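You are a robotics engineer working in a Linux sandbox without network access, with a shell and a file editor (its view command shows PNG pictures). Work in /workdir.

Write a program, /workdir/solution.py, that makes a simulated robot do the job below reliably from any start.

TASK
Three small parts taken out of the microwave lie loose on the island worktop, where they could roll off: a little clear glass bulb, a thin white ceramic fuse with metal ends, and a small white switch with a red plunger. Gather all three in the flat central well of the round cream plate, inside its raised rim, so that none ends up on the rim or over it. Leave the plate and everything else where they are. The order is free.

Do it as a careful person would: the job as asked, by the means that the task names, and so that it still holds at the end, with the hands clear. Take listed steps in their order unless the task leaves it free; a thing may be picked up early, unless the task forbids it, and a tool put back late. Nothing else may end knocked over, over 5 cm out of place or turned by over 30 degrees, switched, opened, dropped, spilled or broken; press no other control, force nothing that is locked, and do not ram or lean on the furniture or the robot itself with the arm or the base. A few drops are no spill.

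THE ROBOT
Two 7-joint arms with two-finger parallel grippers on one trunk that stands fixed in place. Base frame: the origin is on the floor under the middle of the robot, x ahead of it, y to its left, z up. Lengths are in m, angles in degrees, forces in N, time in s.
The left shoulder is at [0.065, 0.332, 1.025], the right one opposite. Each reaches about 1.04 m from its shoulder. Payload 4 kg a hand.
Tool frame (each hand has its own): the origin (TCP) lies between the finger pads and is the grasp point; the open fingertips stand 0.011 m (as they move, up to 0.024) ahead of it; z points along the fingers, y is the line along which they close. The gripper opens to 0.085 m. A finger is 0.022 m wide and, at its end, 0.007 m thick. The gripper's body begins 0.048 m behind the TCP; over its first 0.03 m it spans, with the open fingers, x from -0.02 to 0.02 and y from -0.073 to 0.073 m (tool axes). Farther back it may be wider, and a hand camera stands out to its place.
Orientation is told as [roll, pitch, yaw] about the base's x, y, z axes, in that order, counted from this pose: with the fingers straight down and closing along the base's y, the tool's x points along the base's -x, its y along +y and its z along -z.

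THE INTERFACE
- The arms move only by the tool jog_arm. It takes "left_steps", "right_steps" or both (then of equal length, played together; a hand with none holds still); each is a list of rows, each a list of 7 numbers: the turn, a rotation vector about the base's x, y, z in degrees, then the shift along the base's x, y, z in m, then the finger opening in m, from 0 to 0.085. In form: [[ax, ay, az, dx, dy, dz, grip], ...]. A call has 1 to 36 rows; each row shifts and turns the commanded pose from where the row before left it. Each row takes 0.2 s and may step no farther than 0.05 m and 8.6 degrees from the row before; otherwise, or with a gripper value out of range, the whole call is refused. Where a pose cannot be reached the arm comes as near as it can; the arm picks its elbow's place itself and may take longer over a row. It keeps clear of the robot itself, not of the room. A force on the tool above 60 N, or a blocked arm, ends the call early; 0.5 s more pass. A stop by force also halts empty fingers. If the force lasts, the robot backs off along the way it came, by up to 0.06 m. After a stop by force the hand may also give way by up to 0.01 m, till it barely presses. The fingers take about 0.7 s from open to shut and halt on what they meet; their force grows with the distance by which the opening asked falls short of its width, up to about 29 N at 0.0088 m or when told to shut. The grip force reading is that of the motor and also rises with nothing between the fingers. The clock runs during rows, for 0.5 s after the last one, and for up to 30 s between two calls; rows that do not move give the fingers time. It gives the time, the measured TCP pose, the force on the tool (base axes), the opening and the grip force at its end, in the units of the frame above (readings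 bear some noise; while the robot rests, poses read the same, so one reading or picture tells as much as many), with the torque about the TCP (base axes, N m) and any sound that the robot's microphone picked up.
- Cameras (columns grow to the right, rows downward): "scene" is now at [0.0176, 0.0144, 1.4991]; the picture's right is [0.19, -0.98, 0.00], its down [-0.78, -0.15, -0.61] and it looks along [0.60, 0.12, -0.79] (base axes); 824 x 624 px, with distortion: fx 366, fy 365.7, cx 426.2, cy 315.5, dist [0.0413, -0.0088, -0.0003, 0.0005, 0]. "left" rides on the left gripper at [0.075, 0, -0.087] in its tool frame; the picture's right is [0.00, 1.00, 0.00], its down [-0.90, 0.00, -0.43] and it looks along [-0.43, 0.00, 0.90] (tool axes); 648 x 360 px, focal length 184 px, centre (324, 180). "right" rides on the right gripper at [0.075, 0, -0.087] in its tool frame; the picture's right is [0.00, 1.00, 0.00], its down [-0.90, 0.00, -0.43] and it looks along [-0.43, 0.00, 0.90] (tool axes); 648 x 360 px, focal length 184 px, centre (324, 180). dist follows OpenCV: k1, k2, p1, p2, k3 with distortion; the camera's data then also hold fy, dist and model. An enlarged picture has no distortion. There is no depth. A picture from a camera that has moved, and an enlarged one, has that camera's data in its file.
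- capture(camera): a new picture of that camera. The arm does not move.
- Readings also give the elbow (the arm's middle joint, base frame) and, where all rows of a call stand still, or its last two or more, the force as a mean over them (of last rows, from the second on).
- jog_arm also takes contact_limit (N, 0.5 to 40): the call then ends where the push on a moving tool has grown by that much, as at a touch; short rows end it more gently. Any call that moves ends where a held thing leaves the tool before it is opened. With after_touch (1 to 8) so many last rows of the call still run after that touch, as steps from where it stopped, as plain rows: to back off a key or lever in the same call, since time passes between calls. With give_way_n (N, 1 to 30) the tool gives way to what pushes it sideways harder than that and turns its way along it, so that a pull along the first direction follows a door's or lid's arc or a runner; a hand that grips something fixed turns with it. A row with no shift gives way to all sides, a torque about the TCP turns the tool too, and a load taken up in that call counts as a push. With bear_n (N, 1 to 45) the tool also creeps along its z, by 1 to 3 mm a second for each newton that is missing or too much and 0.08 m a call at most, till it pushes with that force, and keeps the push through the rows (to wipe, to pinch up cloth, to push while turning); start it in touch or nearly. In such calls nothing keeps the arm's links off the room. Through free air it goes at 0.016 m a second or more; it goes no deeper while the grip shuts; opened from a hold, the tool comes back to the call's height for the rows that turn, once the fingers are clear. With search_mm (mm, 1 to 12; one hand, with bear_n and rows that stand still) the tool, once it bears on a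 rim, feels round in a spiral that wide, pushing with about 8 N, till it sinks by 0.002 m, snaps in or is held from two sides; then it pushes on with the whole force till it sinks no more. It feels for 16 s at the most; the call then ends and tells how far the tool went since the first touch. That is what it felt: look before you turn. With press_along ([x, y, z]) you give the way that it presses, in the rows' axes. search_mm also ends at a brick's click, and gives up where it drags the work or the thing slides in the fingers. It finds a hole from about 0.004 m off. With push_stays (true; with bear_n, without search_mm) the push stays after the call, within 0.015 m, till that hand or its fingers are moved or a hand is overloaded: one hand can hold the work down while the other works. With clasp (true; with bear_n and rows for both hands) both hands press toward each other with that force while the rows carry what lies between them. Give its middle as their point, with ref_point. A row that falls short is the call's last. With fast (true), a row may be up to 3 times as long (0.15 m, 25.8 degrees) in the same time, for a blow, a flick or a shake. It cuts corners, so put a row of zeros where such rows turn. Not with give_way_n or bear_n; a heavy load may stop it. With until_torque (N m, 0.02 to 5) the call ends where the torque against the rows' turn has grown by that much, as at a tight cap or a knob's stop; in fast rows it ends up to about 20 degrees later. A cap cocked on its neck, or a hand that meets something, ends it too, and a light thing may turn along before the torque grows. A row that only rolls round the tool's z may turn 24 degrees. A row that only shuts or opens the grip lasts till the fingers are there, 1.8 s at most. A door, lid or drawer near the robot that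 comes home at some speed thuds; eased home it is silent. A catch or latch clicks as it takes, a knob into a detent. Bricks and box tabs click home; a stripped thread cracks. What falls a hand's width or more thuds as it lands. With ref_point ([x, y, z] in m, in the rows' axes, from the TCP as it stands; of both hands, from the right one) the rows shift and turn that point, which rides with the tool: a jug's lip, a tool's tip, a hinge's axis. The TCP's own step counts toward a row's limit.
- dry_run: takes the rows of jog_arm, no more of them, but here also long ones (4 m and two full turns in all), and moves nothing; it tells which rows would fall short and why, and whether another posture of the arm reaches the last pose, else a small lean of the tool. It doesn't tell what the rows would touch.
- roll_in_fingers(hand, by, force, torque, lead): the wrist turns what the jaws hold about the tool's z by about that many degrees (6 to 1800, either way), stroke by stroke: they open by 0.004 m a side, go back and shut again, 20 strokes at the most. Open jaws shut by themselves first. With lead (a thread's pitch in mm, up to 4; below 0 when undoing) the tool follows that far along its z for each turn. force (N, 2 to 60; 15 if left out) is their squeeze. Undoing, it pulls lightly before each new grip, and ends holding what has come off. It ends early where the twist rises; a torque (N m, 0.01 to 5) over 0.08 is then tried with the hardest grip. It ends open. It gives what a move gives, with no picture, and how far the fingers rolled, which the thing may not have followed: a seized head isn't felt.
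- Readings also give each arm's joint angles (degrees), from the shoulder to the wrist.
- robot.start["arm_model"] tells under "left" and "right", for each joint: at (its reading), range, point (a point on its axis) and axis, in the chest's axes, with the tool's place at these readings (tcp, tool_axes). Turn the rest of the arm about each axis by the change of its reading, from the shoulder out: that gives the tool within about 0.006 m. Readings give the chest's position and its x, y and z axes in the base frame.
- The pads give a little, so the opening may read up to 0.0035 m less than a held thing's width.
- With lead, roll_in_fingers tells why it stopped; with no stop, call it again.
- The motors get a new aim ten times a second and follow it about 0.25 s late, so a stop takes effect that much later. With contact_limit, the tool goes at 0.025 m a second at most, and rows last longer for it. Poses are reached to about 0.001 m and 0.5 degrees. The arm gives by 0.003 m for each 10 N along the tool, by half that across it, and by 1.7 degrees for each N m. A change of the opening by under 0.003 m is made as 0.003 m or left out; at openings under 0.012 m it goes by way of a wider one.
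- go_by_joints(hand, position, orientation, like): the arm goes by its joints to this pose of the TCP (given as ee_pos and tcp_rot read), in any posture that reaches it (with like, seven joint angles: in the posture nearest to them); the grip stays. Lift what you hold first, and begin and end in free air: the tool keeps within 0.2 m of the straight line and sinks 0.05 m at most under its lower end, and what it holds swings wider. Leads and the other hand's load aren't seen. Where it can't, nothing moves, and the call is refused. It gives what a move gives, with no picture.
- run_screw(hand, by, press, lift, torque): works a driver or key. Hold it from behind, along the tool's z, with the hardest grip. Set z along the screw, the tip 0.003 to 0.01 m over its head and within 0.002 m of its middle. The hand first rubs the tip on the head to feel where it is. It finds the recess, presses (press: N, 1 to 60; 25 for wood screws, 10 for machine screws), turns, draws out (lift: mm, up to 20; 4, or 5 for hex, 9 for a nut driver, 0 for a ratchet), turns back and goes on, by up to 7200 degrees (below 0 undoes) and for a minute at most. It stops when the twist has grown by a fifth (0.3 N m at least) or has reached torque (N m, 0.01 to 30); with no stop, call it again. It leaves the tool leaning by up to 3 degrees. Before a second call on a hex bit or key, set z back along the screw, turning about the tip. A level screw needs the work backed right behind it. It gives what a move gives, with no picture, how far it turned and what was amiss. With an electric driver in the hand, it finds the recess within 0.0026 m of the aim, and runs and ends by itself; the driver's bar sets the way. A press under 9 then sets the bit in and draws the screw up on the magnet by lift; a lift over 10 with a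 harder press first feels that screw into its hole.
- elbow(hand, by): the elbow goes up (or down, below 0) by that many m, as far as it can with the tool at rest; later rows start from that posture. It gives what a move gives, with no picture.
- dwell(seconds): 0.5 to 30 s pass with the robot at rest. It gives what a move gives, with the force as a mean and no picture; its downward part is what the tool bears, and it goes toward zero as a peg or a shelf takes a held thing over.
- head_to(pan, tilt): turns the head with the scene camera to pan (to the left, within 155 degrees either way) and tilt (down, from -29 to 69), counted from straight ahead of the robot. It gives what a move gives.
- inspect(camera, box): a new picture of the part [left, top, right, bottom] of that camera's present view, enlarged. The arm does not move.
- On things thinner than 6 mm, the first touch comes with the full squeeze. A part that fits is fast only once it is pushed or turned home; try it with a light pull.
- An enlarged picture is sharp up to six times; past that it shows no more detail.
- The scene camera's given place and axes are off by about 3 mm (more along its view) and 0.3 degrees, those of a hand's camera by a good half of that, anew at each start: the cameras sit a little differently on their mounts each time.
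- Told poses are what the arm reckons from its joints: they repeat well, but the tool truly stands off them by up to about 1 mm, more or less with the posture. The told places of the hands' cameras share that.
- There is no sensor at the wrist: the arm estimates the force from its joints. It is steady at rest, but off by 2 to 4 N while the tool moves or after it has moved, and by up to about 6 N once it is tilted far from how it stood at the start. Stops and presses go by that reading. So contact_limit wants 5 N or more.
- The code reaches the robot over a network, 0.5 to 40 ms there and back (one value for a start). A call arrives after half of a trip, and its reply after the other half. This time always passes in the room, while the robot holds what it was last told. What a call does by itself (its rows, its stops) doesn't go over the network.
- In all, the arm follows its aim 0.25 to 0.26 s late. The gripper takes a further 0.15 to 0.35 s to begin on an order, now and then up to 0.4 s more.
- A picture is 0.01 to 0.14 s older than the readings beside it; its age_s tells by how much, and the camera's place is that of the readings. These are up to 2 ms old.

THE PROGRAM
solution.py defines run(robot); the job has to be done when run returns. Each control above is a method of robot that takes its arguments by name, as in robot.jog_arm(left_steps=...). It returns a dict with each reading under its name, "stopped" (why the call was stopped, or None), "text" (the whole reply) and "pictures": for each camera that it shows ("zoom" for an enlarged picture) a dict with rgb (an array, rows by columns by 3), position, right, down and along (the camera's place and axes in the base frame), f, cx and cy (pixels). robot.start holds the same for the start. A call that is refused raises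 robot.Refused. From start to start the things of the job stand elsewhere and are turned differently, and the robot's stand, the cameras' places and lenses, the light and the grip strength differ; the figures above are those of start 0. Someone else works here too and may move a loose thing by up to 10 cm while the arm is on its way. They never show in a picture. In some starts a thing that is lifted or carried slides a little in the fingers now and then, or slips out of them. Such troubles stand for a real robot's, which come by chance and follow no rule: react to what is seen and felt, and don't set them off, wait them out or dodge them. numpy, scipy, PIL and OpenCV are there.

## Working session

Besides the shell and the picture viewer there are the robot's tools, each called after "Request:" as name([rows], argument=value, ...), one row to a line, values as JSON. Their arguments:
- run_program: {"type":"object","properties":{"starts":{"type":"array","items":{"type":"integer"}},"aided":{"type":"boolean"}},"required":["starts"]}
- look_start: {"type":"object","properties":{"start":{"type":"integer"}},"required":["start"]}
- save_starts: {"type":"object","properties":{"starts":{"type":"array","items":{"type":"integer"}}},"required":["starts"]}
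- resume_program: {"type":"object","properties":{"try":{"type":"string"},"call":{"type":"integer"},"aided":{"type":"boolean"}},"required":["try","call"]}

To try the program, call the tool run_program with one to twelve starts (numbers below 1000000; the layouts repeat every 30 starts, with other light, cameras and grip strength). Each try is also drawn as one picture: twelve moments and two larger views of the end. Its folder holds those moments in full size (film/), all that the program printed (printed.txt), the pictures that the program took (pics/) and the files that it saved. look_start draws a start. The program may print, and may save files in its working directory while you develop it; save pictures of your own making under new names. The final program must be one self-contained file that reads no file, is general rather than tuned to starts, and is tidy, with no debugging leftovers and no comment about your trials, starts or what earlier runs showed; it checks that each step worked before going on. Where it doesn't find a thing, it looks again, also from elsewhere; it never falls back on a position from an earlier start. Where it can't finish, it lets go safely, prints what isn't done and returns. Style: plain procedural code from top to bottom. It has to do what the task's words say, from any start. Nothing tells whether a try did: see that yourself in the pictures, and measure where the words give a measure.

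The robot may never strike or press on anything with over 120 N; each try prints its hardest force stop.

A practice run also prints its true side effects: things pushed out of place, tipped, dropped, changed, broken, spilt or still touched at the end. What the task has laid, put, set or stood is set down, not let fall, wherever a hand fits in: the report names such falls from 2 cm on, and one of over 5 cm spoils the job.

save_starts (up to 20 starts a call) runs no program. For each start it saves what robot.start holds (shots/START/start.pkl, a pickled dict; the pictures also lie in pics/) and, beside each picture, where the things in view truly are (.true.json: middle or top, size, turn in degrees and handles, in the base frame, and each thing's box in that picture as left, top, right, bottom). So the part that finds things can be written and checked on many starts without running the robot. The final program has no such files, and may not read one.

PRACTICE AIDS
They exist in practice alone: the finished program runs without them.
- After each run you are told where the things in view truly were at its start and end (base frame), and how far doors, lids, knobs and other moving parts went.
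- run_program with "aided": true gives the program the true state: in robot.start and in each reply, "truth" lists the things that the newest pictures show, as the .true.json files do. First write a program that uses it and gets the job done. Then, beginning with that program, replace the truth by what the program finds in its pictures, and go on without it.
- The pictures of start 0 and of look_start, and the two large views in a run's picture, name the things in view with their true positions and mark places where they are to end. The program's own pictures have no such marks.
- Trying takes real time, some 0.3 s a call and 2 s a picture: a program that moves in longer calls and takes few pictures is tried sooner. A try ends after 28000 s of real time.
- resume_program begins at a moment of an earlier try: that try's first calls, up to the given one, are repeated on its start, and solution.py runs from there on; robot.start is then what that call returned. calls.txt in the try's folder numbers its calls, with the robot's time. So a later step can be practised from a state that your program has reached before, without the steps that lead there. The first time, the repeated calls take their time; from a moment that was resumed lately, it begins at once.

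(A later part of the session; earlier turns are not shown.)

View /workdir/shots/3/pics/000_scene.png

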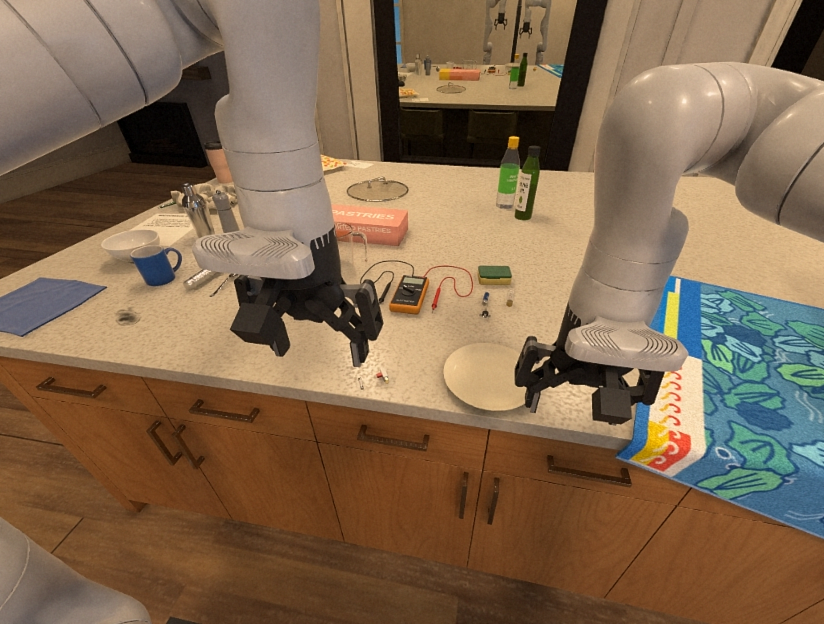

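View /workdir/shots/25/pics/000_scene.png

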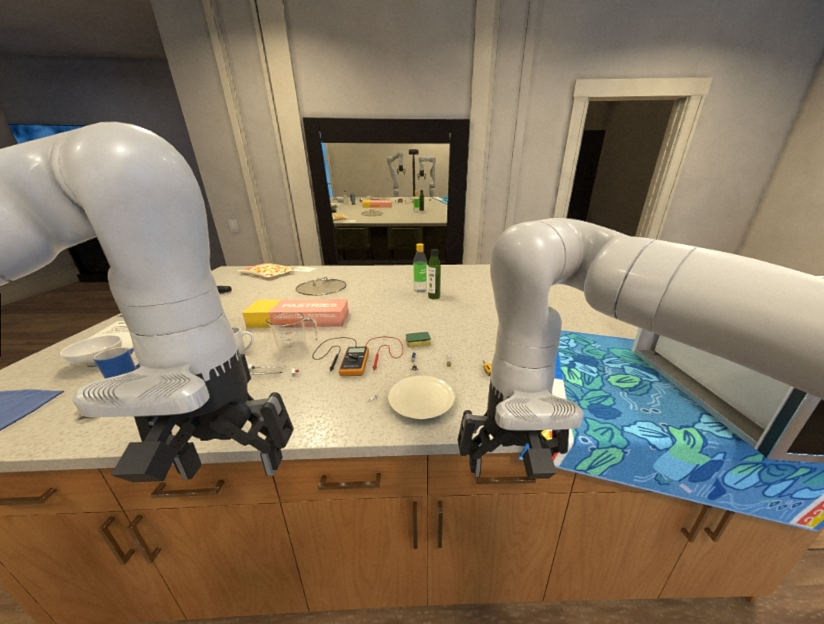

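View /workdir/shots/6/pics/000_scene.png

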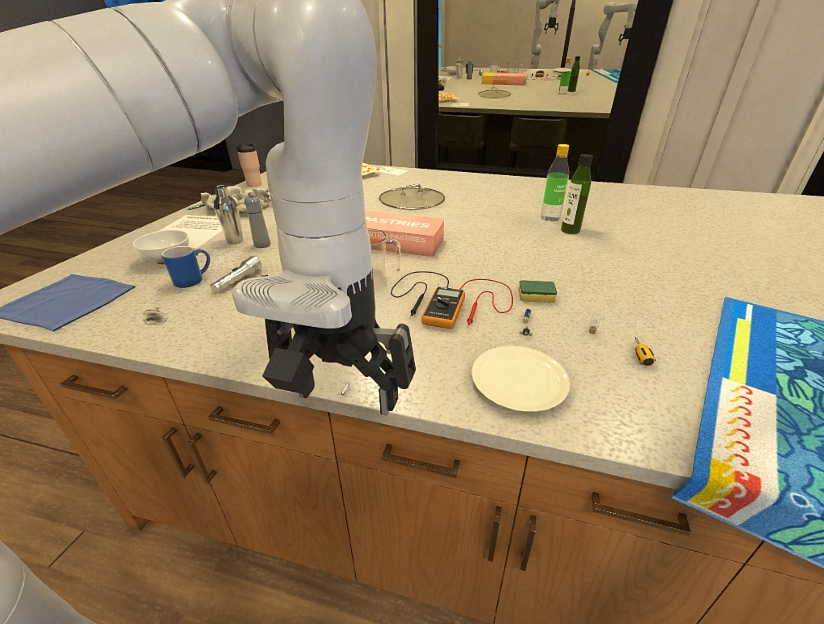

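```bash
cd /workdir; cat > solution.py <<'E'
import numpy as np, cv2, pickle, json
def proj(p, X):
    d=np.array(X)-p['position']; z=d@p['along']; x=d@p['right']/z; y=d@p['down']/z
    if 'dist' in p:
        k1,k2,p1,p2,k3=p['dist']; r2=x*x+y*y; g=1+k1*r2+k2*r2*r2+k3*r2**3
        x,y=x*g+2*p1*x*y+p2*(r2+2*x*x), y*g+p1*(r2+2*y*y)+2*p2*x*y
    return p['f']*x+p['cx'], p.get('fy',p['f'])*y+p['cy']
def run(robot):
    s=robot.start
    print(s['truth'])
    l=np.array(s['left_ee_pos']); r=np.array(s['right_ee_pos'])
    dl=np.array([0.36,0.66,1.22])-l; dr=np.array([0.33,-0.58,1.22])-r
    n=int(max(np.linalg.norm(dl),np.linalg.norm(dr))/0.045)+1
    o=robot.jog_arm(left_steps=[[0,0,0,*(dl/n),0.085]]*n, right_steps=[[0,0,0,*(dr/n),0.085]]*n)
    print(o['text']); print(o.keys(), o['pictures'].keys())
    o=robot.head_to(pan=7,tilt=40)
    print(o['text']); print(o.keys(), o['pictures'].keys())
    o=robot.capture(camera='scene')
    print(o['text'])
    p=o['pictures']['scene']
    for t in o['truth'] if isinstance(o['truth'],list) else o['truth']['things']:
        print(t)
        if 'centre' in t:
            u,v=proj(p,t['centre'])
            z=robot.inspect(camera='scene',box=[int(u-68),int(v-52),int(u+69),int(v+52)])
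            print(z['text']); print({k:(v if k!='rgb' else v.shape) for k,v in z['pictures']['zoom'].items()})
    print(robot.dry_run(left_steps=[[0,0,0,0.5,-0.3,-0.28,0.085]]))
    print(robot.dry_run(left_steps=[[0,0,0,0.2,-0.3,-0.28,0.085]]))
E
```

```text
(no output)
```

Request:
run_program(starts=[3], aided=true)

```text
start 3: the program ran to its end; ended at 6 s after 8 calls; force stops 0; side effects: none; picture: runs/003_start3/film.png
truly, at the start (base frame, m): oven bulb middle [0.912, -0.058, 0.941], turned -143.0 degrees; side plate top [0.618, -0.017, 0.921], turned -89.0 degrees; ceramic fuse middle [0.553, 0.252, 0.918], turned -151.0 degrees; white door switch middle [0.58, 0.207, 0.923], turned -147.0 degrees; side plate middle [0.618, -0.017, 0.925], turned -89.0 degrees; white door switch plunger middle [0.576, 0.217, 0.926], slid to -0.0 (shut 0.0, open 0.01)
truly, at the end (base frame, m): oven bulb middle [0.912, -0.058, 0.941], turned -143.0 degrees; side plate top [0.618, -0.017, 0.921], turned -89.0 degrees; ceramic fuse middle [0.553, 0.252, 0.918], turned -151.0 degrees; white door switch middle [0.58, 0.207, 0.923], turned -147.0 degrees
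truly, parts that move: white door switch plunger slides from 0 (shut) to 10 (open) mm: -0 at the start, -0 to -0 on the way, -0 at the end
p_z': [0.915, 0.921]}
6.03 times; it has an f, cx and cy of its own
{'position': array([0.0284, 0.0102, 1.5159]), 'right': array([ 0.1204, -0.9927,  0.    ]), 'down': array([-0.6391, -0.0775, -0.7652]), 'along': array([ 0.7596,  0.0921, -0.6438]), 'f': 2251.8, 'cx': 901.9, 'cy': 26.9, 'age_s': 0.108, 'rgb': (626, 824, 3)}
{'name': 'white door switch', 'centre': [0.58, 0.207, 0.923], 'size': [0.036, 0.01, 0.016], 'yaw': -147.0, 'tilt': 0, 'foot_top_z': [0.915, 0.931]}
6.03 times; it has an f, cx and cy of its own
{'position': array([0.0284, 0.0102, 1.5159]), 'right': array([ 0.1204, -0.9927,  0.    ]), 'down': array([-0.6391, -0.0775, -0.7652]), 'along': array([ 0.7596,  0.0921, -0.6438]), 'f': 2250.0, 'cx': 763.9, 'cy': 81.3, 'age_s': 0.101, 'rgb': (626, 824, 3)}
{'stopped': None, 'text': 'left hand would fall short: row 1 (row 1: joint 1 at its end (1 is at the shoulder); short by 0.15 m and 0.0 degrees; no clear posture reaches the last pose from here; it does with the tool turned by [0.0, -30.0, 0.0] degrees about the base axes)', 'left hand would fall short': 'row 1 (row 1: joint 1 at its end (1 is at the shoulder); short by 0.15 m and 0.0 degrees; no clear posture reaches the last pose from here; it does with the tool turned by [0.0, -30.0, 0.0] degrees about the base axes)', 'truth': [{'name': 'oven bulb', 'centre': [0.912, -0.058, 0.941], 'size': [0.022, 0.022, 0.052], 'yaw': -143.0, 'tilt': 0, 'foot_top_z': [0.915, 0.967]}, {'name': 'side plate', 'top': [0.618, -0.017, 0.921], 'size': [0.117, 0.117], 'yaw': -89.0}, {'name': 'ceramic fuse', 'centre': [0.553, 0.252, 0.918], 'size': [0.032, 0.006, 0.006], 'yaw': -151.0, 'tilt':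 0, 'foot_top_z': [0.915, 0.921]}, {'name': 'white door switch', 'centre': [0.58, 0.207, 0.923], 'size': [0.036, 0.01, 0.016], 'yaw': -147.0, 'tilt': 0, 'foot_top_z': [0.915, 0.931]}], 'pictures': {}}
{'stopped': None, 'text': 'every row is in reach', 'every row is in reach': '', 'truth': [{'name': 'oven bulb', 'centre': [0.912, -0.058, 0.941], 'size': [0.022, 0.022, 0.052], 'yaw': -143.0, 'tilt': 0, 'foot_top_z': [0.915, 0.967]}, {'name': 'side plate', 'top': [0.618, -0.017, 0.921], 'size': [0.117, 0.117], 'yaw': -89.0}, {'name': 'ceramic fuse', 'centre': [0.553, 0.252, 0.918], 'size': [0.032, 0.006, 0.006], 'yaw': -151.0, 'tilt': 0, 'foot_top_z': [0.915, 0.921]}, {'name': 'white door switch', 'centre': [0.58, 0.207, 0.923], 'size': [0.036, 0.01, 0.016], 'yaw': -147.0, 'tilt': 0, 'foot_top_z': [0.915, 0.931]}], 'pictures': {}}
```

```bash
cd /workdir; ls -R runs/003_start3 | head -60; cat runs/003_start3/printed.txt | cut -c1-400 | head -90; cat runs/003_start3/calls.txt
```

```text
runs/003_start3:
calls.txt
film
film.png
pics
printed.txt
solution.py

runs/003_start3/film:
00_0s.png
01_0s.png
02_6s.png
03_6s.png
04_6s.png
05_6s.png
06_6s.png
07_6s.png
08_6s.png
09_6s.png
10_6s.png
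11_6s.png

runs/003_start3/pics:
000_left.json
000_left.png
000_right.json
000_right.png
000_scene.json
000_scene.png
004_scene.json
004_scene.png
005_zoom.json
005_zoom.png
006_zoom.json
006_zoom.png
007_zoom.json
007_zoom.png
[{'name': 'oven bulb', 'centre': [0.912, -0.058, 0.941], 'size': [0.022, 0.022, 0.052], 'yaw': -143.0, 'tilt': 0, 'foot_top_z': [0.915, 0.967]}, {'name': 'side plate', 'top': [0.618, -0.017, 0.921], 'size': [0.117, 0.117], 'yaw': -89.0}, {'name': 'ceramic fuse', 'centre': [0.553, 0.252, 0.918], 'size': [0.032, 0.006, 0.006], 'yaw': -151.0, 'tilt': 0, 'foot_top_z': [0.915, 0.921]}, {'name': 'white 
clock: 4.4
left_ee_pos: [0.3502, 0.5273, 1.2209]
left_tcp_rot: [-0.1, -0.4, 0.2]
left_contact_force: [0.3, -0.5, -0.4]
left_ft_torque: [0.04, 0.02, 0.02]
left_opening: 0.0852
left_grip_force: 0.0
left_joint angles: [90.8, -33.1, 71.2, 68.9, 35.6, 117.3, 175.4]
left_elbow: [0.0729, 0.554, 1.381]
left hand out of reach, approached as far as the arm can: row 8 (row 8: joint 6, 7 at its end (1 is at the shoulder); short by 0.006 m and 0.0 degrees)
right_ee_pos: [0.3388, -0.4504, 1.2017]
right_tcp_rot: [0.0, 0.1, 0.0]
right_contact_force: [0.9, 2.2, 1.2]
right_ft_torque: [-0.24, 0.18, 0.1]
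right_opening: 0.0852
right_grip_force: 0.1
right_joint angles: [79.2, -22.1, 69.3, 80.0, 21.5, 107.1, 175.2]
right_elbow: [0.0411, -0.482, 1.4171]
left joints allow a turn about the tool's z of: [0.0, -360.0]
right joints allow a turn about the tool's z of: [360.0, -20.0]
chest position: [0.0001, 0.0001, 1.0249]
chest axes: [[1.0, 0.0, 0.0001], [0.0, 1.0, 0.0], [-0.0001, 0.0, 1.0]]
head pan, tilt: [10.6, 36.8]
dict_keys(['stopped', 'text', 'clock', 'left_ee_pos', 'left_tcp_rot', 'left_contact_force', 'left_ft_torque', 'left_opening', 'left_grip_force', 'left_joint angles', 'left_elbow', 'left hand out of reach, approached as far as the arm can', 'right_ee_pos', 'right_tcp_rot', 'right_contact_force', 'right_ft_torque', 'right_opening', 'right_grip_force', 'right_joint angles', 'right_elbow', "left joint
clock: 5.5
left_ee_pos: [0.3499, 0.5268, 1.2212]
left_tcp_rot: [0.1, -0.5, 0.2]
left_contact_force: [0.3, -0.2, -0.3]
left_ft_torque: [0.04, 0.01, 0.01]
left_opening: 0.0852
left_grip_force: 0.1
left_joint angles: [90.6, -32.9, 71.1, 69.0, 35.6, 117.3, 175.4]
left_elbow: [0.072, 0.553, 1.381]
right_ee_pos: [0.339, -0.4509, 1.2013]
right_tcp_rot: [-0.1, 0.0, 0.0]
right_contact_force: [-1.3, 1.8, 1.5]
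right_ft_torque: [-0.21, -0.12, 0.04]
right_opening: 0.0852
right_grip_force: 0.1
right_joint angles: [79.1, -22.0, 69.3, 80.0, 21.6, 107.0, 175.3]
right_elbow: [0.041, -0.481, 1.4169]
chest position: [0.0001, 0.0001, 1.0249]
chest axes: [[1.0, 0.0, 0.0], [0.0, 1.0, 0.0], [0.0, 0.0, 1.0]]
head pan, tilt: [6.9, 40.1]
dict_keys(['stopped', 'text', 'clock', 'left_ee_pos', 'left_tcp_rot', 'left_contact_force', 'left_ft_torque', 'left_opening', 'left_grip_force', 'left_joint angles', 'left_elbow', 'right_ee_pos', 'right_tcp_rot', 'right_contact_force', 'right_ft_torque', 'right_opening', 'right_grip_force', 'right_joint angles', 'right_elbow', 'chest position', 'chest axes', 'head pan, tilt', 'truth', 'pictures'])
taken
{'name': 'oven bulb', 'centre': [0.912, -0.058, 0.941], 'size': [0.022, 0.022, 0.052], 'yaw': -143.0, 'tilt': 0, 'foot_top_z': [0.915, 0.967]}
6.03 times; it has an f, cx and cy of its own
{'position': array([0.0284, 0.0102, 1.5159]), 'right': array([ 0.1204, -0.9927,  0.    ]), 'down': array([-0.6391, -0.0775, -0.7652]), 'along': array([ 0.7596,  0.0921, -0.6438]), 'f': 2251.8, 'cx': 32.3, 'cy': 574.8, 'age_s': 0.124, 'rgb': (626, 824, 3)}
{'name': 'side plate', 'top': [0.618, -0.017, 0.921], 'size': [0.117, 0.117], 'yaw': -89.0}
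{'name': 'ceramic fuse', 'centre': [0.553, 0.252, 0.918], 'size': [0.032, 0.006, 0.006], 'yaw': -151.0, 'tilt': 0, 'foot_top_z': [0.915, 0.921]}
6.03 times; it has an f, cx and cy of its own
{'position': array([0.0284, 0.0102, 1.5159]), 'right': array([ 0.1204, -0.9927,  0.    ]), 'down': array([-0.6391, -0.0775, -0.7652]), 'along': array([ 0.7596,  0.0921, -0.6438]), 'f': 2251.8, 'cx': 901.9, 'cy': 26.9, 'age_s': 0.108, 'rgb': (626, 824, 3)}
{'name': 'white door switch', 'centre': [0.58, 0.207, 0.923], 'size': [0.036, 0.01, 0.016], 'yaw': -147.0, 'tilt': 0, 'foot_top_z': [0.915, 0.931]}
6.03 times; it has an f, cx and cy of its own
{'position': array([0.0284, 0.0102, 1.5159]), 'right': array([ 0.1204, -0.9927,  0.    ]), 'down': array([-0.6391, -0.0775, -0.7652]), 'along': array([ 0.7596,  0.0921, -0.6438]), 'f': 2250.0, 'cx': 763.9, 'cy': 81.3, 'age_s': 0.101, 'rgb': (626, 824, 3)}
{'stopped': None, 'text': 'left hand would fall short: row 1 (row 1: joint 1 at its end (1 is at the shoulder); short by 0.15 m and 0.0 degrees; no clear posture reaches the last pose from here; it does with the tool turned by [0.0, -30.0, 0.0] degrees about the base axes)', 'left hand would fall short': 'row 1 (row 1: joint 1 at its end (1 is at the shoulder); short by 0.15 m and 0.0 degrees; no 
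{'stopped': None, 'text': 'every row is in reach', 'every row is in reach': '', 'truth': [{'name': 'oven bulb', 'centre': [0.912, -0.058, 0.941], 'size': [0.022, 0.022, 0.052], 'yaw': -143.0, 'tilt': 0, 'foot_top_z': [0.915, 0.967]}, {'name': 'side plate', 'top': [0.618, -0.017, 0.921], 'size': [0.117, 0.117], 'yaw': -89.0}, {'name': 'ceramic fuse', 'centre': [0.553, 0.252, 0.918], 'size': [0.032,
1 4.4 s jog_arm
2 5.5 s head_to
3 5.5 s capture
4 5.6 s inspect
5 5.7 s inspect
6 5.7 s inspect
7 5.8 s dry_run
8 5.8 s dry_run
```

View /workdir/runs/003_start3/film.png

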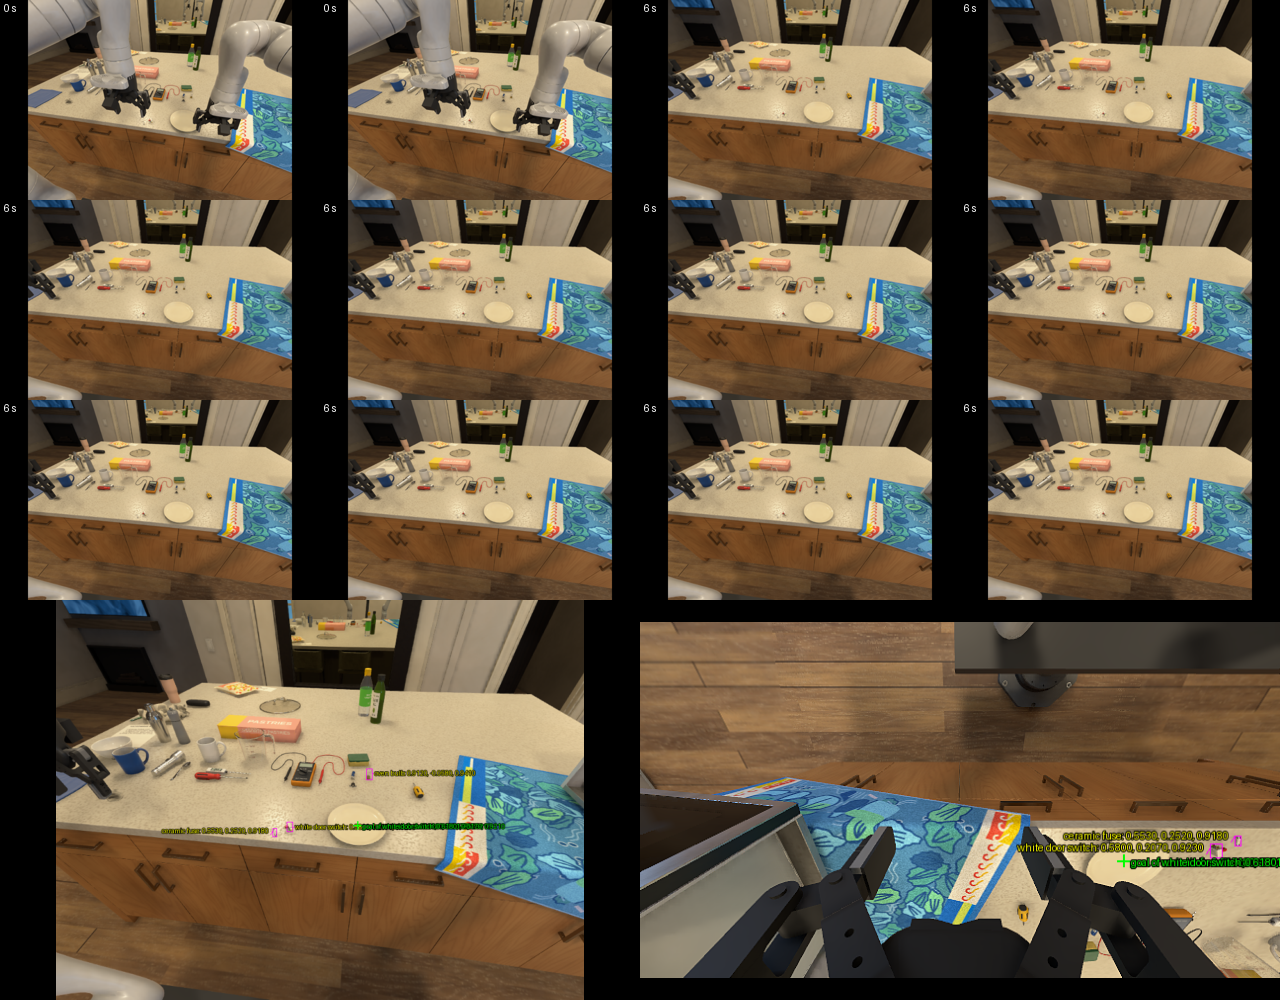

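View /workdir/runs/003_start3/pics/005_zoom.png

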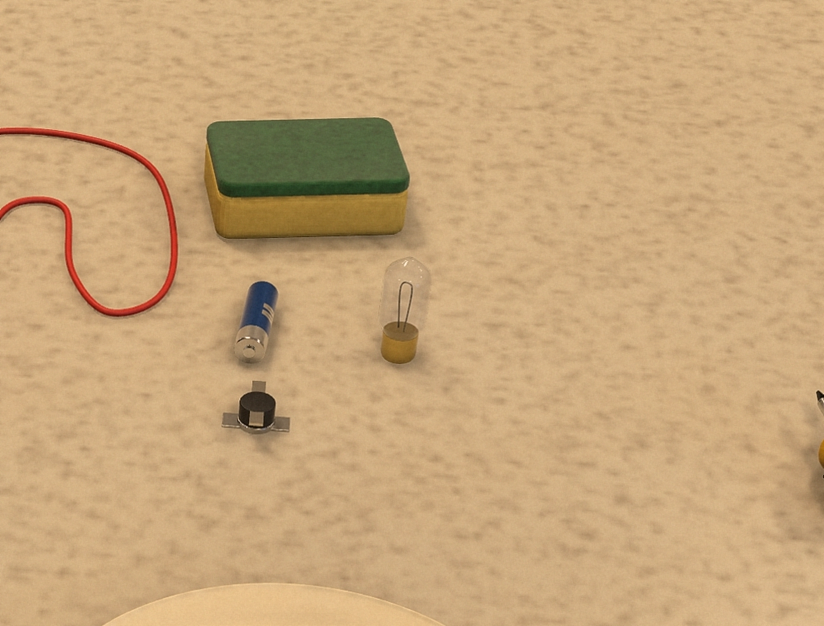

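View /workdir/runs/003_start3/pics/007_zoom.png

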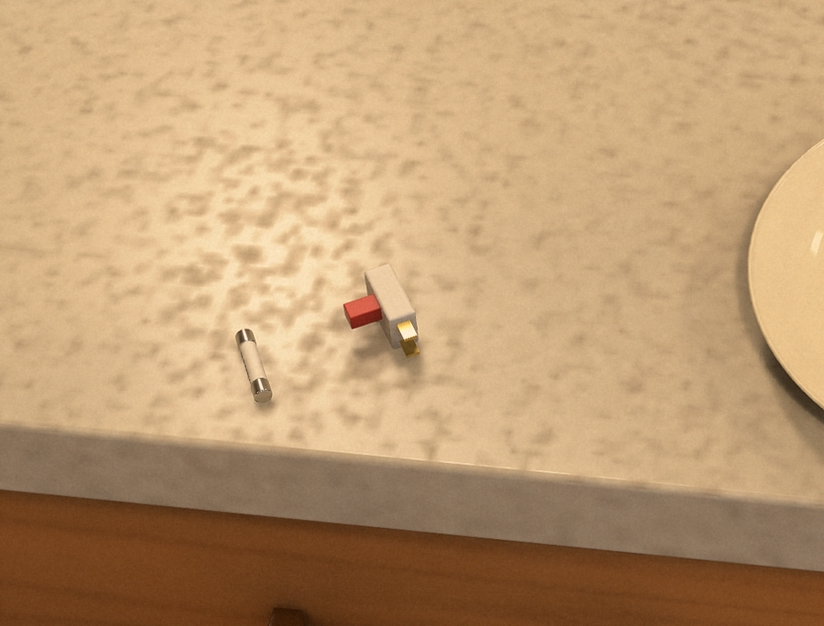

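View /workdir/runs/003_start3/pics/004_scene.png

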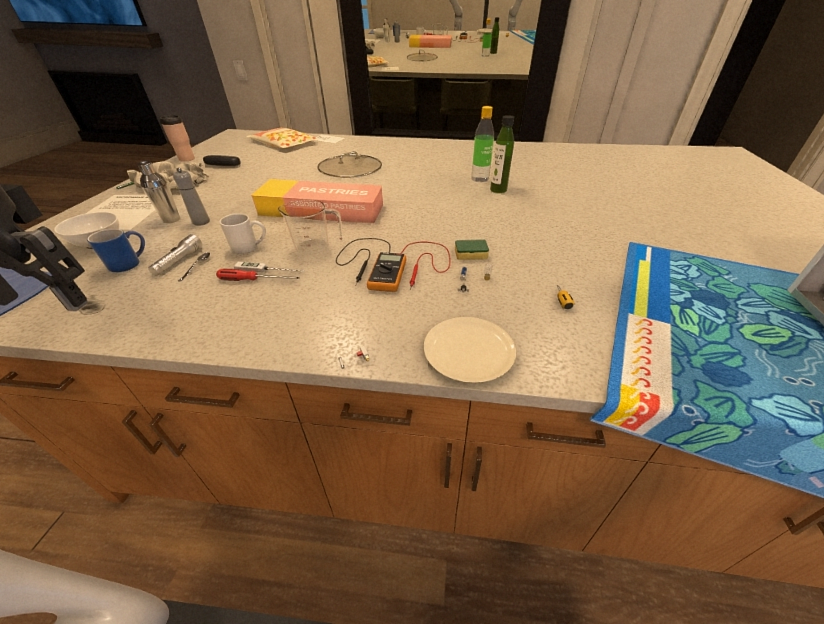

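```bash
cd /workdir; mkdir -p dev; cat > dev/base0.py <<'E'
import numpy as np, cv2, pickle, json
from scipy.spatial.transform import Rotation as Rot
R0=np.diag([-1.,1.,-1.])
ST={}
def proj(p, X):
    d=np.array(X)-p['position']; z=d@p['along']; x=d@p['right']/z; y=d@p['down']/z
    if 'dist' in p:
        k1,k2,p1,p2,k3=p['dist']; r2=x*x+y*y; g=1+k1*r2+k2*r2*r2+k3*r2**3
        x,y=x*g+2*p1*x*y+p2*(r2+2*x*x), y*g+p1*(r2+2*y*y)+2*p2*x*y
    return p['f']*x+p['cx'], p.get('fy',p['f'])*y+p['cy']
def tool(psi,th):
    a,b=np.radians([psi,th])
    z=np.array([np.sin(b)*np.cos(a),np.sin(b)*np.sin(a),-np.cos(b)]); x=np.array([np.cos(b)*np.cos(a),np.cos(b)*np.sin(a),np.sin(b)])
    return np.column_stack([x,np.cross(z,x),z])
def rpy(R): return Rot.from_matrix(R@R0.T).as_euler('xyz',degrees=True).tolist()
def pose(h): return np.array(ST[h+'_ee_pos']), Rot.from_euler('xyz',ST[h+'_tcp_rot'],degrees=True).as_matrix()@R0
def upd(o):
    ST.update(o); return o
def move(robot,h,P,R,g,step=0.04,**kw):
    p,r=pose(h); d=np.array(P)-p; w=Rot.from_matrix(R@r.T).as_rotvec(degrees=True)
    n=int(max(np.linalg.norm(d)/step,np.linalg.norm(w)/8))+1
    rows=[[*(w/n),*(d/n),g]]*n
    for i in range(0,n,36):
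        o=upd(robot.jog_arm(**{h+'_steps':rows[i:i+36]},**kw))
        if o['stopped']: break
    p,r=pose(h)
    print(h,'err',np.round((p-P)*1000,1),np.round(Rot.from_matrix(R@r.T).as_rotvec(degrees=True),1),'J',o[h+'_joint angles'],'F',o[h+'_contact_force'],'w',o[h+'_opening'],o[h+'_grip_force'],o['stopped'],[k for k in o if 'reach' in k])
    return o
def park(robot):
    for h,s in (('left',1),('right',-1)):
        o=upd(robot.go_by_joints(hand=h,position=[0.35,s*0.6,1.17],orientation=rpy(tool(s*43,0)),like=[-43,15,0,70,0,95,0]))
        print(o[h+'_joint angles'],o['clock'],o['stopped'])
def zoom(robot,cam,p,X,k=6):
    u,v=proj(p,X); H,W=p['rgb'].shape[:2]; w,hh=W/k/2,H/k/2
    u=np.clip(u,w,W-w); v=np.clip(v,hh,H-hh)
    return robot.inspect(camera=cam,box=[int(u-w),int(v-hh),int(u+w),int(v+hh)])
E
cat > dev/m1.py <<'E'
def run(robot):
    upd(robot.start)
    T={t['name']:t for t in robot.start['truth'] if 'centre' in t}
    park(robot)
    robot.head_to(pan=-45,tilt=35); robot.capture(camera='scene')
    robot.head_to(pan=45,tilt=35); robot.capture(camera='scene')
    robot.head_to(pan=7,tilt=42); robot.capture(camera='scene')
    sw=T['white door switch']; c=np.array(sw['centre'])
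    y=sw['yaw']%180; y=y-180 if y>90 else y
    for psi,th,d in ((y,35,0.05),(y-90 if y>0 else y+90,0,0.04),(y,0,0.04)):
        R=tool(psi,th)
        move(robot,'left',c-R[:,2]*0.12,R,0.05)
        move(robot,'left',c-R[:,2]*d,R,0.05)
        o=robot.capture(camera='left'); p=o['pictures']['left']; print(o['truth'])
        zoom(robot,'left',p,c,3)
    c=np.array(T['ceramic fuse']['centre'])
    move(robot,'left',c-R[:,2]*0.05,R,0.03)
    o=robot.capture(camera='left'); p=o['pictures']['left']; print(o['truth'])
    zoom(robot,'left',p,c,3)
    R=tool(0,0)
    for g in (0.085,0.07,0.05,0.036,0.022,0.012,0.0):
        move(robot,'left',np.array([0.62,0.36,0.96]),R,g)
        move(robot,'left',np.array([0.62,0.36,0.946]),R,g)
        o=move(robot,'left',np.array([0.62,0.36,0.92]),R,g,step=0.001,contact_limit=6)
        print('touch',g,o['left_ee_pos'],o['left_contact_force'],o['clock'])
        if g==0.05: print(o['text'])
        o=upd(robot.dwell(seconds=0.5)); print('   ',o['left_ee_pos'],o['left_contact_force'])
        move(robot,'left',np.array([0.62,0.36,0.96]),R,g)
        robot.capture(camera='left')
E
cat dev/base0.py dev/m1.py > solution.py
```

```text
(no output)
```

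Request:
run_program(starts=[3], aided=true)

```text
start 3: the program ran to its end; ended at 89 s after 65 calls; force stops 0; side effects: none; picture: runs/004_start3/film.png
truly, at the start (base frame, m): oven bulb middle [0.912, -0.058, 0.941], turned -143.0 degrees; side plate top [0.618, -0.017, 0.921], turned -89.0 degrees; ceramic fuse middle [0.553, 0.252, 0.918], turned -151.0 degrees; white door switch middle [0.58, 0.207, 0.923], turned -147.0 degrees; side plate middle [0.618, -0.017, 0.925], turned -89.0 degrees; white door switch plunger middle [0.576, 0.217, 0.926], slid to -0.0 (shut 0.0, open 0.01)
truly, at the end (base frame, m): oven bulb middle [0.912, -0.058, 0.941], turned -143.0 degrees; side plate top [0.618, -0.017, 0.921], turned -89.0 degrees; ceramic fuse middle [0.553, 0.252, 0.918], turned -151.0 degrees; white door switch middle [0.58, 0.207, 0.923], turned -147.0 degrees; white door switch plunger middle [0.576, 0.217, 0.926], slid to -0.0 (shut 0.0, open 0.01); black probe middle [0.889, 0.295, 0.921], turned 180.0 degrees; multimeter dial middle [0.879, 0.22, 0.95], turned to -60.0 degrees (shut -60.0, open 60.0); centre left drawer middle [0.737, 0.182, 0.752], slid to 0.0 (shut 0.0, open 0.42); multimeter middle [0.9, 0.22, 0.93], turned -90.0 degrees; long cross-head screwdriver middle [0.828, 0.563, 0.928], turned -87.0 degrees; outer right drawer middle [0.737, 0.605, 0.752], slid to 0.0 (shut 0.0, open 0.42); red probe middle [0.889, 0.145, 0.921], turned -180.0 degrees; probe thermometer middle [0.875, 0.555, 0.923], turned -90.0 degrees; side plate middle [0.618, -0.017, 0.925], turned -89.0 degrees; black test lead middle [1.017, 0.323, 0.917]; measuring jug middle [1.02, 0.47, 0.98], turned -80.0 degrees
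truly, parts that move: white door switch plunger slides from 0 (shut) to 10 (open) mm: -0 at the start, -0 to -0 on the way, -0 at the end; centre left drawer slides from 0 (shut) to 420 (open) mm: 0 at the start, 0 to 0 on the way, 0 at the end; multimeter dial turns from -60 (shut) to 60 (open) degrees: -60 at the start, -60 to -60 on the way, -60 at the end; outer right drawer slides from 0 (shut) to 420 (open) mm: 0 at the start, 0 to 0 on the way, 0 at the end
8] 67.1
    [0.6198, 0.3602, 0.9384] [0.4, 0.3, 0.5]
left err [ 0.3  0.4 -0.2] [-0.   0.1 -0.4] J [-24.0, 44.9, -44.4, 67.1, 30.2, 79.0, -17.3] F [0.5, -0.1, -0.3] w 0.036 0.1 None []
left err [ 0.2 -0.5  0.1] [0.  0.1 0.1] J [-24.0, 45.0, -44.5, 67.1, 30.3, 79.0, -17.0] F [0.6, 0.0, -0.2] w 0.022 0.0 None []
left err [-0.9  0.1 -0.3] [0.  0.  0.1] J [-24.2, 45.5, -44.0, 68.8, 30.5, 76.9, -17.4] F [1.1, -0.7, 0.0] w 0.022 0.0 None []
left err [-0.5  0.4 19.5] [0.  0.  0.1] J [-24.1, 45.8, -43.7, 69.4, 30.7, 76.0, -17.5] F [0.5, -0.9, 2.2] w 0.022 0.1 stopped in row 11 (left hand): the force on the tool changed by as much as was asked; the commanded pose now lies on the row's line, as far along as the tool got []
touch 0.022 [0.6195, 0.3604, 0.9395] [0.5, -0.9, 2.2] 73.6
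    [0.6197, 0.3603, 0.9395] [0.8, -1.2, 1.6]
left err [ 0.   0.2 -0.4] [0.  0.1 0.1] J [-23.8, 44.7, -43.8, 67.2, 29.8, 78.7, -16.7] F [0.3, -1.7, -0.2] w 0.022 0.0 None []
left err [-0.2  0.   0.6] [ 0.1 -0.4  0.1] J [-23.6, 45.0, -43.7, 66.4, 29.6, 79.6, -16.5] F [0.6, -1.4, -0.1] w 0.012 0.1 None []
left err [ 0.3 -0.4 -0.7] [-0.   0.1 -0.4] J [-23.7, 45.4, -43.1, 68.7, 30.0, 76.7, -17.6] F [1.1, -0.7, 0.6] w 0.012 0.1 None []
left err [ 0.1 -0.7 19.7] [0.  0.1 0.1] J [-23.7, 45.6, -43.0, 69.3, 30.2, 75.9, -17.3] F [0.7, 0.1, 2.3] w 0.012 0.1 stopped in row 10 (left hand): the force on the tool changed by as much as was asked; the commanded pose now lies on the row's line, as far along as the tool got []
touch 0.012 [0.6201, 0.3593, 0.9397] [0.7, 0.1, 2.3] 80.0
    [0.6202, 0.3592, 0.9397] [1.2, -0.1, 1.7]
left err [-0.3  0.9 -0.3] [0.1 0.2 0.1] J [-23.7, 44.5, -43.2, 67.3, 29.3, 78.5, -16.3] F [0.4, 0.4, -0.7] w 0.012 0.0 None []
left err [ 0.1 -0.5 -0.1] [ 0.1  0.2 -0.4] J [-23.5, 44.5, -43.0, 67.3, 29.2, 78.5, -16.8] F [0.8, 0.4, 0.1] w 0.0 21.7 None []
left err [ 0.5  0.1 -0.2] [ 0.1 -0.4  0.1] J [-23.4, 45.5, -42.6, 68.0, 29.5, 77.3, -16.5] F [1.1, -0.5, 1.5] w 0.0 22.0 None []
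left err [ 0.2  0.5 19.3] [ 0.1 -0.3  0.1] J [-23.4, 45.7, -42.2, 68.7, 29.6, 76.3, -16.7] F [1.2, -0.4, 1.8] w 0.0 21.9 stopped in row 12 (left hand): the force on the tool changed by as much as was asked; the commanded pose now lies on the row's line, as far along as the tool got []
touch 0.0 [0.6202, 0.3605, 0.9393] [1.2, -0.4, 1.8] 86.7
    [0.6203, 0.3603, 0.9393] [1.4, -0.4, 1.6]
left err [0.1 0.2 0.1] [0.  0.2 0.1] J [-23.4, 44.3, -42.5, 67.3, 28.8, 78.3, -16.0] F [0.7, -0.2, -1.3] w 0.0 22.1 None []
```

```bash
cd /workdir; grep -v "^\[{" runs/004_start3/printed.txt | cut -c1-210 | head -90; ls runs/004_start3/pics/*.png
cat > dev/mont.py <<'E'
import sys,cv2,numpy as np
out,cols,w=sys.argv[1],int(sys.argv[2]),int(sys.argv[3])
ims=[]
for f in sys.argv[4:]:
    i=cv2.imread(f); i=cv2.resize(i,(w,int(i.shape[0]*w/i.shape[1])),interpolation=cv2.INTER_AREA)
    cv2.putText(i,f.replace('runs/','').replace('pics/','')[-32:],(4,14),0,0.45,(255,0,255),1); ims.append(i)
h=max(i.shape[0] for i in ims)
ims=[np.pad(i,((0,h-i.shape[0]),(0,0),(0,0))) for i in ims]
while len(ims)%cols: ims.append(ims[0]*0)
cv2.imwrite(out,np.vstack([np.hstack(ims[k:k+cols]) for k in range(0,len(ims),cols)]))
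E
python3 dev/mont.py /tmp/a.png 2 824 $(ls runs/004_start3/pics/*scene.png | tail -3)
python3 dev/mont.py /tmp/b.png 2 648 $(ls runs/004_start3/pics/*.png | grep -v scene | tail -n +3 | head -8)
```

```text
[-41.6, 11.8, 2.1, 70.4, -0.5, 98.1, 0.8] 8.4 None
[-42.9, 11.7, 0.5, 70.5, -0.2, 97.8, 0.4] 16.3 None
left err [0.4 1.5 0.4] [ 0.   0.1 -0. ] J [15.7, 20.9, -31.5, 99.9, 51.5, 64.6, -102.3] F [-1.4, -0.8, -1.3] w 0.0504 0.1 None []
left err [ 0.4 -1.7  0.4] [-0.1 -0.  -0.2] J [13.6, 27.3, -29.1, 102.5, 58.3, 57.6, -107.1] F [-0.5, 1.0, -0.8] w 0.0504 0.0 None []
left err [-0.8 -0.2 -0.2] [ 0.3 -0.1  0.4] J [-13.6, 43.4, -61.5, 62.5, 36.8, 92.4, 19.6] F [0.7, 0.2, -0.9] w 0.0504 0.1 None []
left err [ 0.8 -0.3  1.1] [-0.2 -0.  -0.2] J [-15.1, 47.3, -60.5, 72.6, 40.4, 81.9, 14.8] F [1.2, 0.0, 0.1] w 0.0504 0.0 None []
left err [-0.3 -0.1 -0. ] [-0.3  0.1 -0.1] J [-6.3, 37.1, -40.8, 62.8, 23.5, 87.7, -62.3] F [0.3, -0.3, -2.0] w 0.0504 0.0 None []
left err [-0.5 -0.1 -1.2] [ 0.  -0.2  0.1] J [-8.0, 40.3, -40.5, 73.4, 25.6, 75.5, -65.0] F [0.8, -0.4, 0.3] w 0.0504 0.0 None []
left err [0.7 0.3 0.8] [ 0.  0. -0.] J [-15.0, 35.5, -41.2, 80.6, 23.7, 72.7, -61.0] F [0.9, -1.8, -2.0] w 0.0304 0.0 None []
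left err [ 0.2  0.1 -0.3] [ 0.1  0.2 -0.2] J [-25.0, 45.7, -46.9, 67.2, 32.1, 79.5, -18.4] F [1.1, -0.7, -1.1] w 0.0848 0.0 None []
left err [ 0.  -0.5 -0.2] [-0.  -0.2  0.1] J [-24.9, 46.5, -46.4, 68.2, 32.4, 78.1, -18.5] F [0.7, -0.4, 0.1] w 0.0848 0.1 None []
left err [ 0.  -0.3  6.2] [-0.1  0.   0.1] J [-25.3, 47.6, -46.6, 70.5, 33.7, 75.3, -19.7] F [0.0, -0.8, 1.4] w 0.0852 0.8 stopped in row 24 (left hand): the force on the tool changed by as much as was asked; t
touch 0.085 [0.62, 0.3597, 0.9262] [0.0, -0.8, 1.4] 45.2
    [0.62, 0.3597, 0.9262] [0.1, -0.4, 1.4]
left err [-0.2  0.1  0.4] [-0.1  0.1 -0. ] J [-24.9, 45.6, -46.9, 67.0, 32.1, 79.7, -18.2] F [1.3, 0.3, -0.3] w 0.0848 0.0 None []
left err [-0.1 -0.5 -0.2] [-0.1  0.   0.1] J [-24.9, 45.7, -46.9, 67.1, 32.1, 79.7, -18.2] F [1.0, 0.7, -0.2] w 0.07 0.0 None []
left err [ 0.3  0.3 -0.2] [0.  0.  0.1] J [-25.0, 46.3, -46.4, 68.5, 32.5, 77.8, -18.5] F [1.2, 0.7, 0.4] w 0.07 0.0 None []
left err [ 0.1  0.2 11.5] [-0.1  0.   0.1] J [-24.9, 47.0, -45.7, 70.0, 32.8, 75.7, -19.0] F [1.2, 0.2, 2.1] w 0.07 0.2 stopped in row 18 (left hand): the force on the tool changed by as much as was asked; the 
touch 0.07 [0.6201, 0.3602, 0.9315] [1.2, 0.2, 2.1] 53.2
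    [0.6202, 0.3601, 0.9315] [1.3, 0.1, 1.5]
left err [0.2 0.4 0.5] [ 0.3  0.  -0.4] J [-24.8, 45.5, -46.0, 66.9, 31.1, 79.5, -17.9] F [0.2, 0.4, -1.2] w 0.07 0.1 None []
left err [-0.9  0.  -0.4] [ 0.3 -0.   0.2] J [-24.8, 45.4, -46.1, 67.2, 31.2, 79.3, -17.5] F [0.7, 0.3, -0.3] w 0.05 0.1 None []
left err [ 0.2 -0.3  0. ] [-0.2  0.   0.1] J [-24.4, 46.1, -45.4, 68.4, 31.9, 77.7, -18.2] F [1.1, -0.2, 1.0] w 0.05 0.0 None []
left err [ 0.1 -0.3 16.5] [-0.1  0.   0.2] J [-24.5, 46.5, -45.0, 69.5, 32.0, 76.3, -18.4] F [0.9, 0.7, 2.4] w 0.05 0.1 stopped in row 14 (left hand): the force on the tool changed by as much as was asked; the 
touch 0.05 [0.6201, 0.3597, 0.9365] [0.9, 0.7, 2.4] 60.3
clock: 60.3
left_ee_pos: [0.6201, 0.3597, 0.9365]
left_tcp_rot: [-0.1, 0.0, 179.8]
left_contact_force: [0.9, 0.7, 2.4]
left_ft_torque: [-0.09, 0.19, 0.01]
left_opening: 0.05
left_grip_force: 0.1
left_joint angles: [-24.5, 46.5, -45.0, 69.5, 32.0, 76.3, -18.4]
left_elbow: [0.3317, 0.4619, 1.318]
right_ee_pos: [0.3502, -0.6001, 1.1701]
right_tcp_rot: [-0.1, 0.0, 137.1]
right_contact_force: [1.1, 1.0, 0.5]
right_ft_torque: [-0.05, 0.21, 0.11]
right_opening: 0.0852
right_grip_force: 0.0
right_joint angles: [-42.8, 11.6, 0.5, 70.6, -0.2, 97.8, 0.4]
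right_elbow: [0.1179, -0.3921, 1.4369]
left joints allow a turn about the tool's z of: [210.0, -210.0]
chest position: [0.0001, 0.0001, 1.0249]
chest axes: [[1.0, 0.0, 0.0], [0.0, 1.0, 0.0], [0.0, 0.0, 1.0]]
head pan, tilt: [7.0, 42.0]
stopped in row 14 (left hand): the force on the tool changed by as much as was asked; the commanded pose now lies on the row's line, as far along as the tool got
    [0.6202, 0.3596, 0.9365] [1.4, 0.6, 2.0]
left err [ 0.4  0.6 -0.4] [ 0.4  0.  -0.3] J [-24.5, 45.3, -45.3, 66.9, 30.6, 79.2, -17.4] F [0.9, 0.0, -0.4] w 0.05 0.0 None []
left err [ 0.  -0.6 -0.1] [-0.5 -0.1  0.1] J [-23.8, 45.2, -44.9, 66.8, 31.1, 79.6, -17.5] F [1.1, 0.9, -0.7] w 0.036 0.2 None []
left err [-0.3 -0.1  0.4] [-0.  -0.1  0.2] J [-24.3, 45.8, -44.7, 68.5, 31.1, 77.4, -17.6] F [0.0, -0.1, 0.1] w 0.036 0.1 None []
left err [-0.3  0.2 18.4] [-0.  -0.1  0.1] J [-24.3, 46.1, -44.3, 69.4, 31.2, 76.3, -17.9] F [0.0, 0.5, 0.8] w 0.036 0.2 stopped in row 12 (left hand): the force on the tool changed by as much as was asked; the
touch 0.036 [0.6197, 0.3602, 0.9384] [0.0, 0.5, 0.8] 67.1
    [0.6198, 0.3602, 0.9384] [0.4, 0.3, 0.5]
left err [ 0.3  0.4 -0.2] [-0.   0.1 -0.4] J [-24.0, 44.9, -44.4, 67.1, 30.2, 79.0, -17.3] F [0.5, -0.1, -0.3] w 0.036 0.1 None []
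left err [ 0.2 -0.5  0.1] [0.  0.1 0.1] J [-24.0, 45.0, -44.5, 67.1, 30.3, 79.0, -17.0] F [0.6, 0.0, -0.2] w 0.022 0.0 None []
left err [-0.9  0.1 -0.3] [0.  0.  0.1] J [-24.2, 45.5, -44.0, 68.8, 30.5, 76.9, -17.4] F [1.1, -0.7, 0.0] w 0.022 0.0 None []
left err [-0.5  0.4 19.5] [0.  0.  0.1] J [-24.1, 45.8, -43.7, 69.4, 30.7, 76.0, -17.5] F [0.5, -0.9, 2.2] w 0.022 0.1 stopped in row 11 (left hand): the force on the tool changed by as much as was asked; the c
touch 0.022 [0.6195, 0.3604, 0.9395] [0.5, -0.9, 2.2] 73.6
    [0.6197, 0.3603, 0.9395] [0.8, -1.2, 1.6]
left err [ 0.   0.2 -0.4] [0.  0.1 0.1] J [-23.8, 44.7, -43.8, 67.2, 29.8, 78.7, -16.7] F [0.3, -1.7, -0.2] w 0.022 0.0 None []
left err [-0.2  0.   0.6] [ 0.1 -0.4  0.1] J [-23.6, 45.0, -43.7, 66.4, 29.6, 79.6, -16.5] F [0.6, -1.4, -0.1] w 0.012 0.1 None []
left err [ 0.3 -0.4 -0.7] [-0.   0.1 -0.4] J [-23.7, 45.4, -43.1, 68.7, 30.0, 76.7, -17.6] F [1.1, -0.7, 0.6] w 0.012 0.1 None []
left err [ 0.1 -0.7 19.7] [0.  0.1 0.1] J [-23.7, 45.6, -43.0, 69.3, 30.2, 75.9, -17.3] F [0.7, 0.1, 2.3] w 0.012 0.1 stopped in row 10 (left hand): the force on the tool changed by as much as was asked; the co
touch 0.012 [0.6201, 0.3593, 0.9397] [0.7, 0.1, 2.3] 80.0
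    [0.6202, 0.3592, 0.9397] [1.2, -0.1, 1.7]
left err [-0.3  0.9 -0.3] [0.1 0.2 0.1] J [-23.7, 44.5, -43.2, 67.3, 29.3, 78.5, -16.3] F [0.4, 0.4, -0.7] w 0.012 0.0 None []
left err [ 0.1 -0.5 -0.1] [ 0.1  0.2 -0.4] J [-23.5, 44.5, -43.0, 67.3, 29.2, 78.5, -16.8] F [0.8, 0.4, 0.1] w 0.0 21.7 None []
left err [ 0.5  0.1 -0.2] [ 0.1 -0.4  0.1] J [-23.4, 45.5, -42.6, 68.0, 29.5, 77.3, -16.5] F [1.1, -0.5, 1.5] w 0.0 22.0 None []
left err [ 0.2  0.5 19.3] [ 0.1 -0.3  0.1] J [-23.4, 45.7, -42.2, 68.7, 29.6, 76.3, -16.7] F [1.2, -0.4, 1.8] w 0.0 21.9 stopped in row 12 (left hand): the force on the tool changed by as much as was asked; the
touch 0.0 [0.6202, 0.3605, 0.9393] [1.2, -0.4, 1.8] 86.7
    [0.6203, 0.3603, 0.9393] [1.4, -0.4, 1.6]
left err [0.1 0.2 0.1] [0.  0.2 0.1] J [-23.4, 44.3, -42.5, 67.3, 28.8, 78.3, -16.0] F [0.7, -0.2, -1.3] w 0.0 22.1 None []
runs/004_start3/pics/000_left.png
runs/004_start3/pics/000_right.png
runs/004_start3/pics/000_scene.png
runs/004_start3/pics/006_scene.png
runs/004_start3/pics/008_scene.png
runs/004_start3/pics/010_scene.png
runs/004_start3/pics/014_left.png
runs/004_start3/pics/015_zoom.png
runs/004_start3/pics/018_left.png
runs/004_start3/pics/019_zoom.png
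runs/004_start3/pics/023_left.png
runs/004_start3/pics/024_zoom.png
runs/004_start3/pics/026_left.png
runs/004_start3/pics/027_zoom.png
runs/004_start3/pics/035_left.png
runs/004_start3/pics/042_left.png
runs/004_start3/pics/049_left.png
runs/004_start3/pics/056_left.png
runs/004_start3/pics/063_left.png
runs/004_start3/pics/070_left.png
runs/004_start3/pics/077_left.png
```

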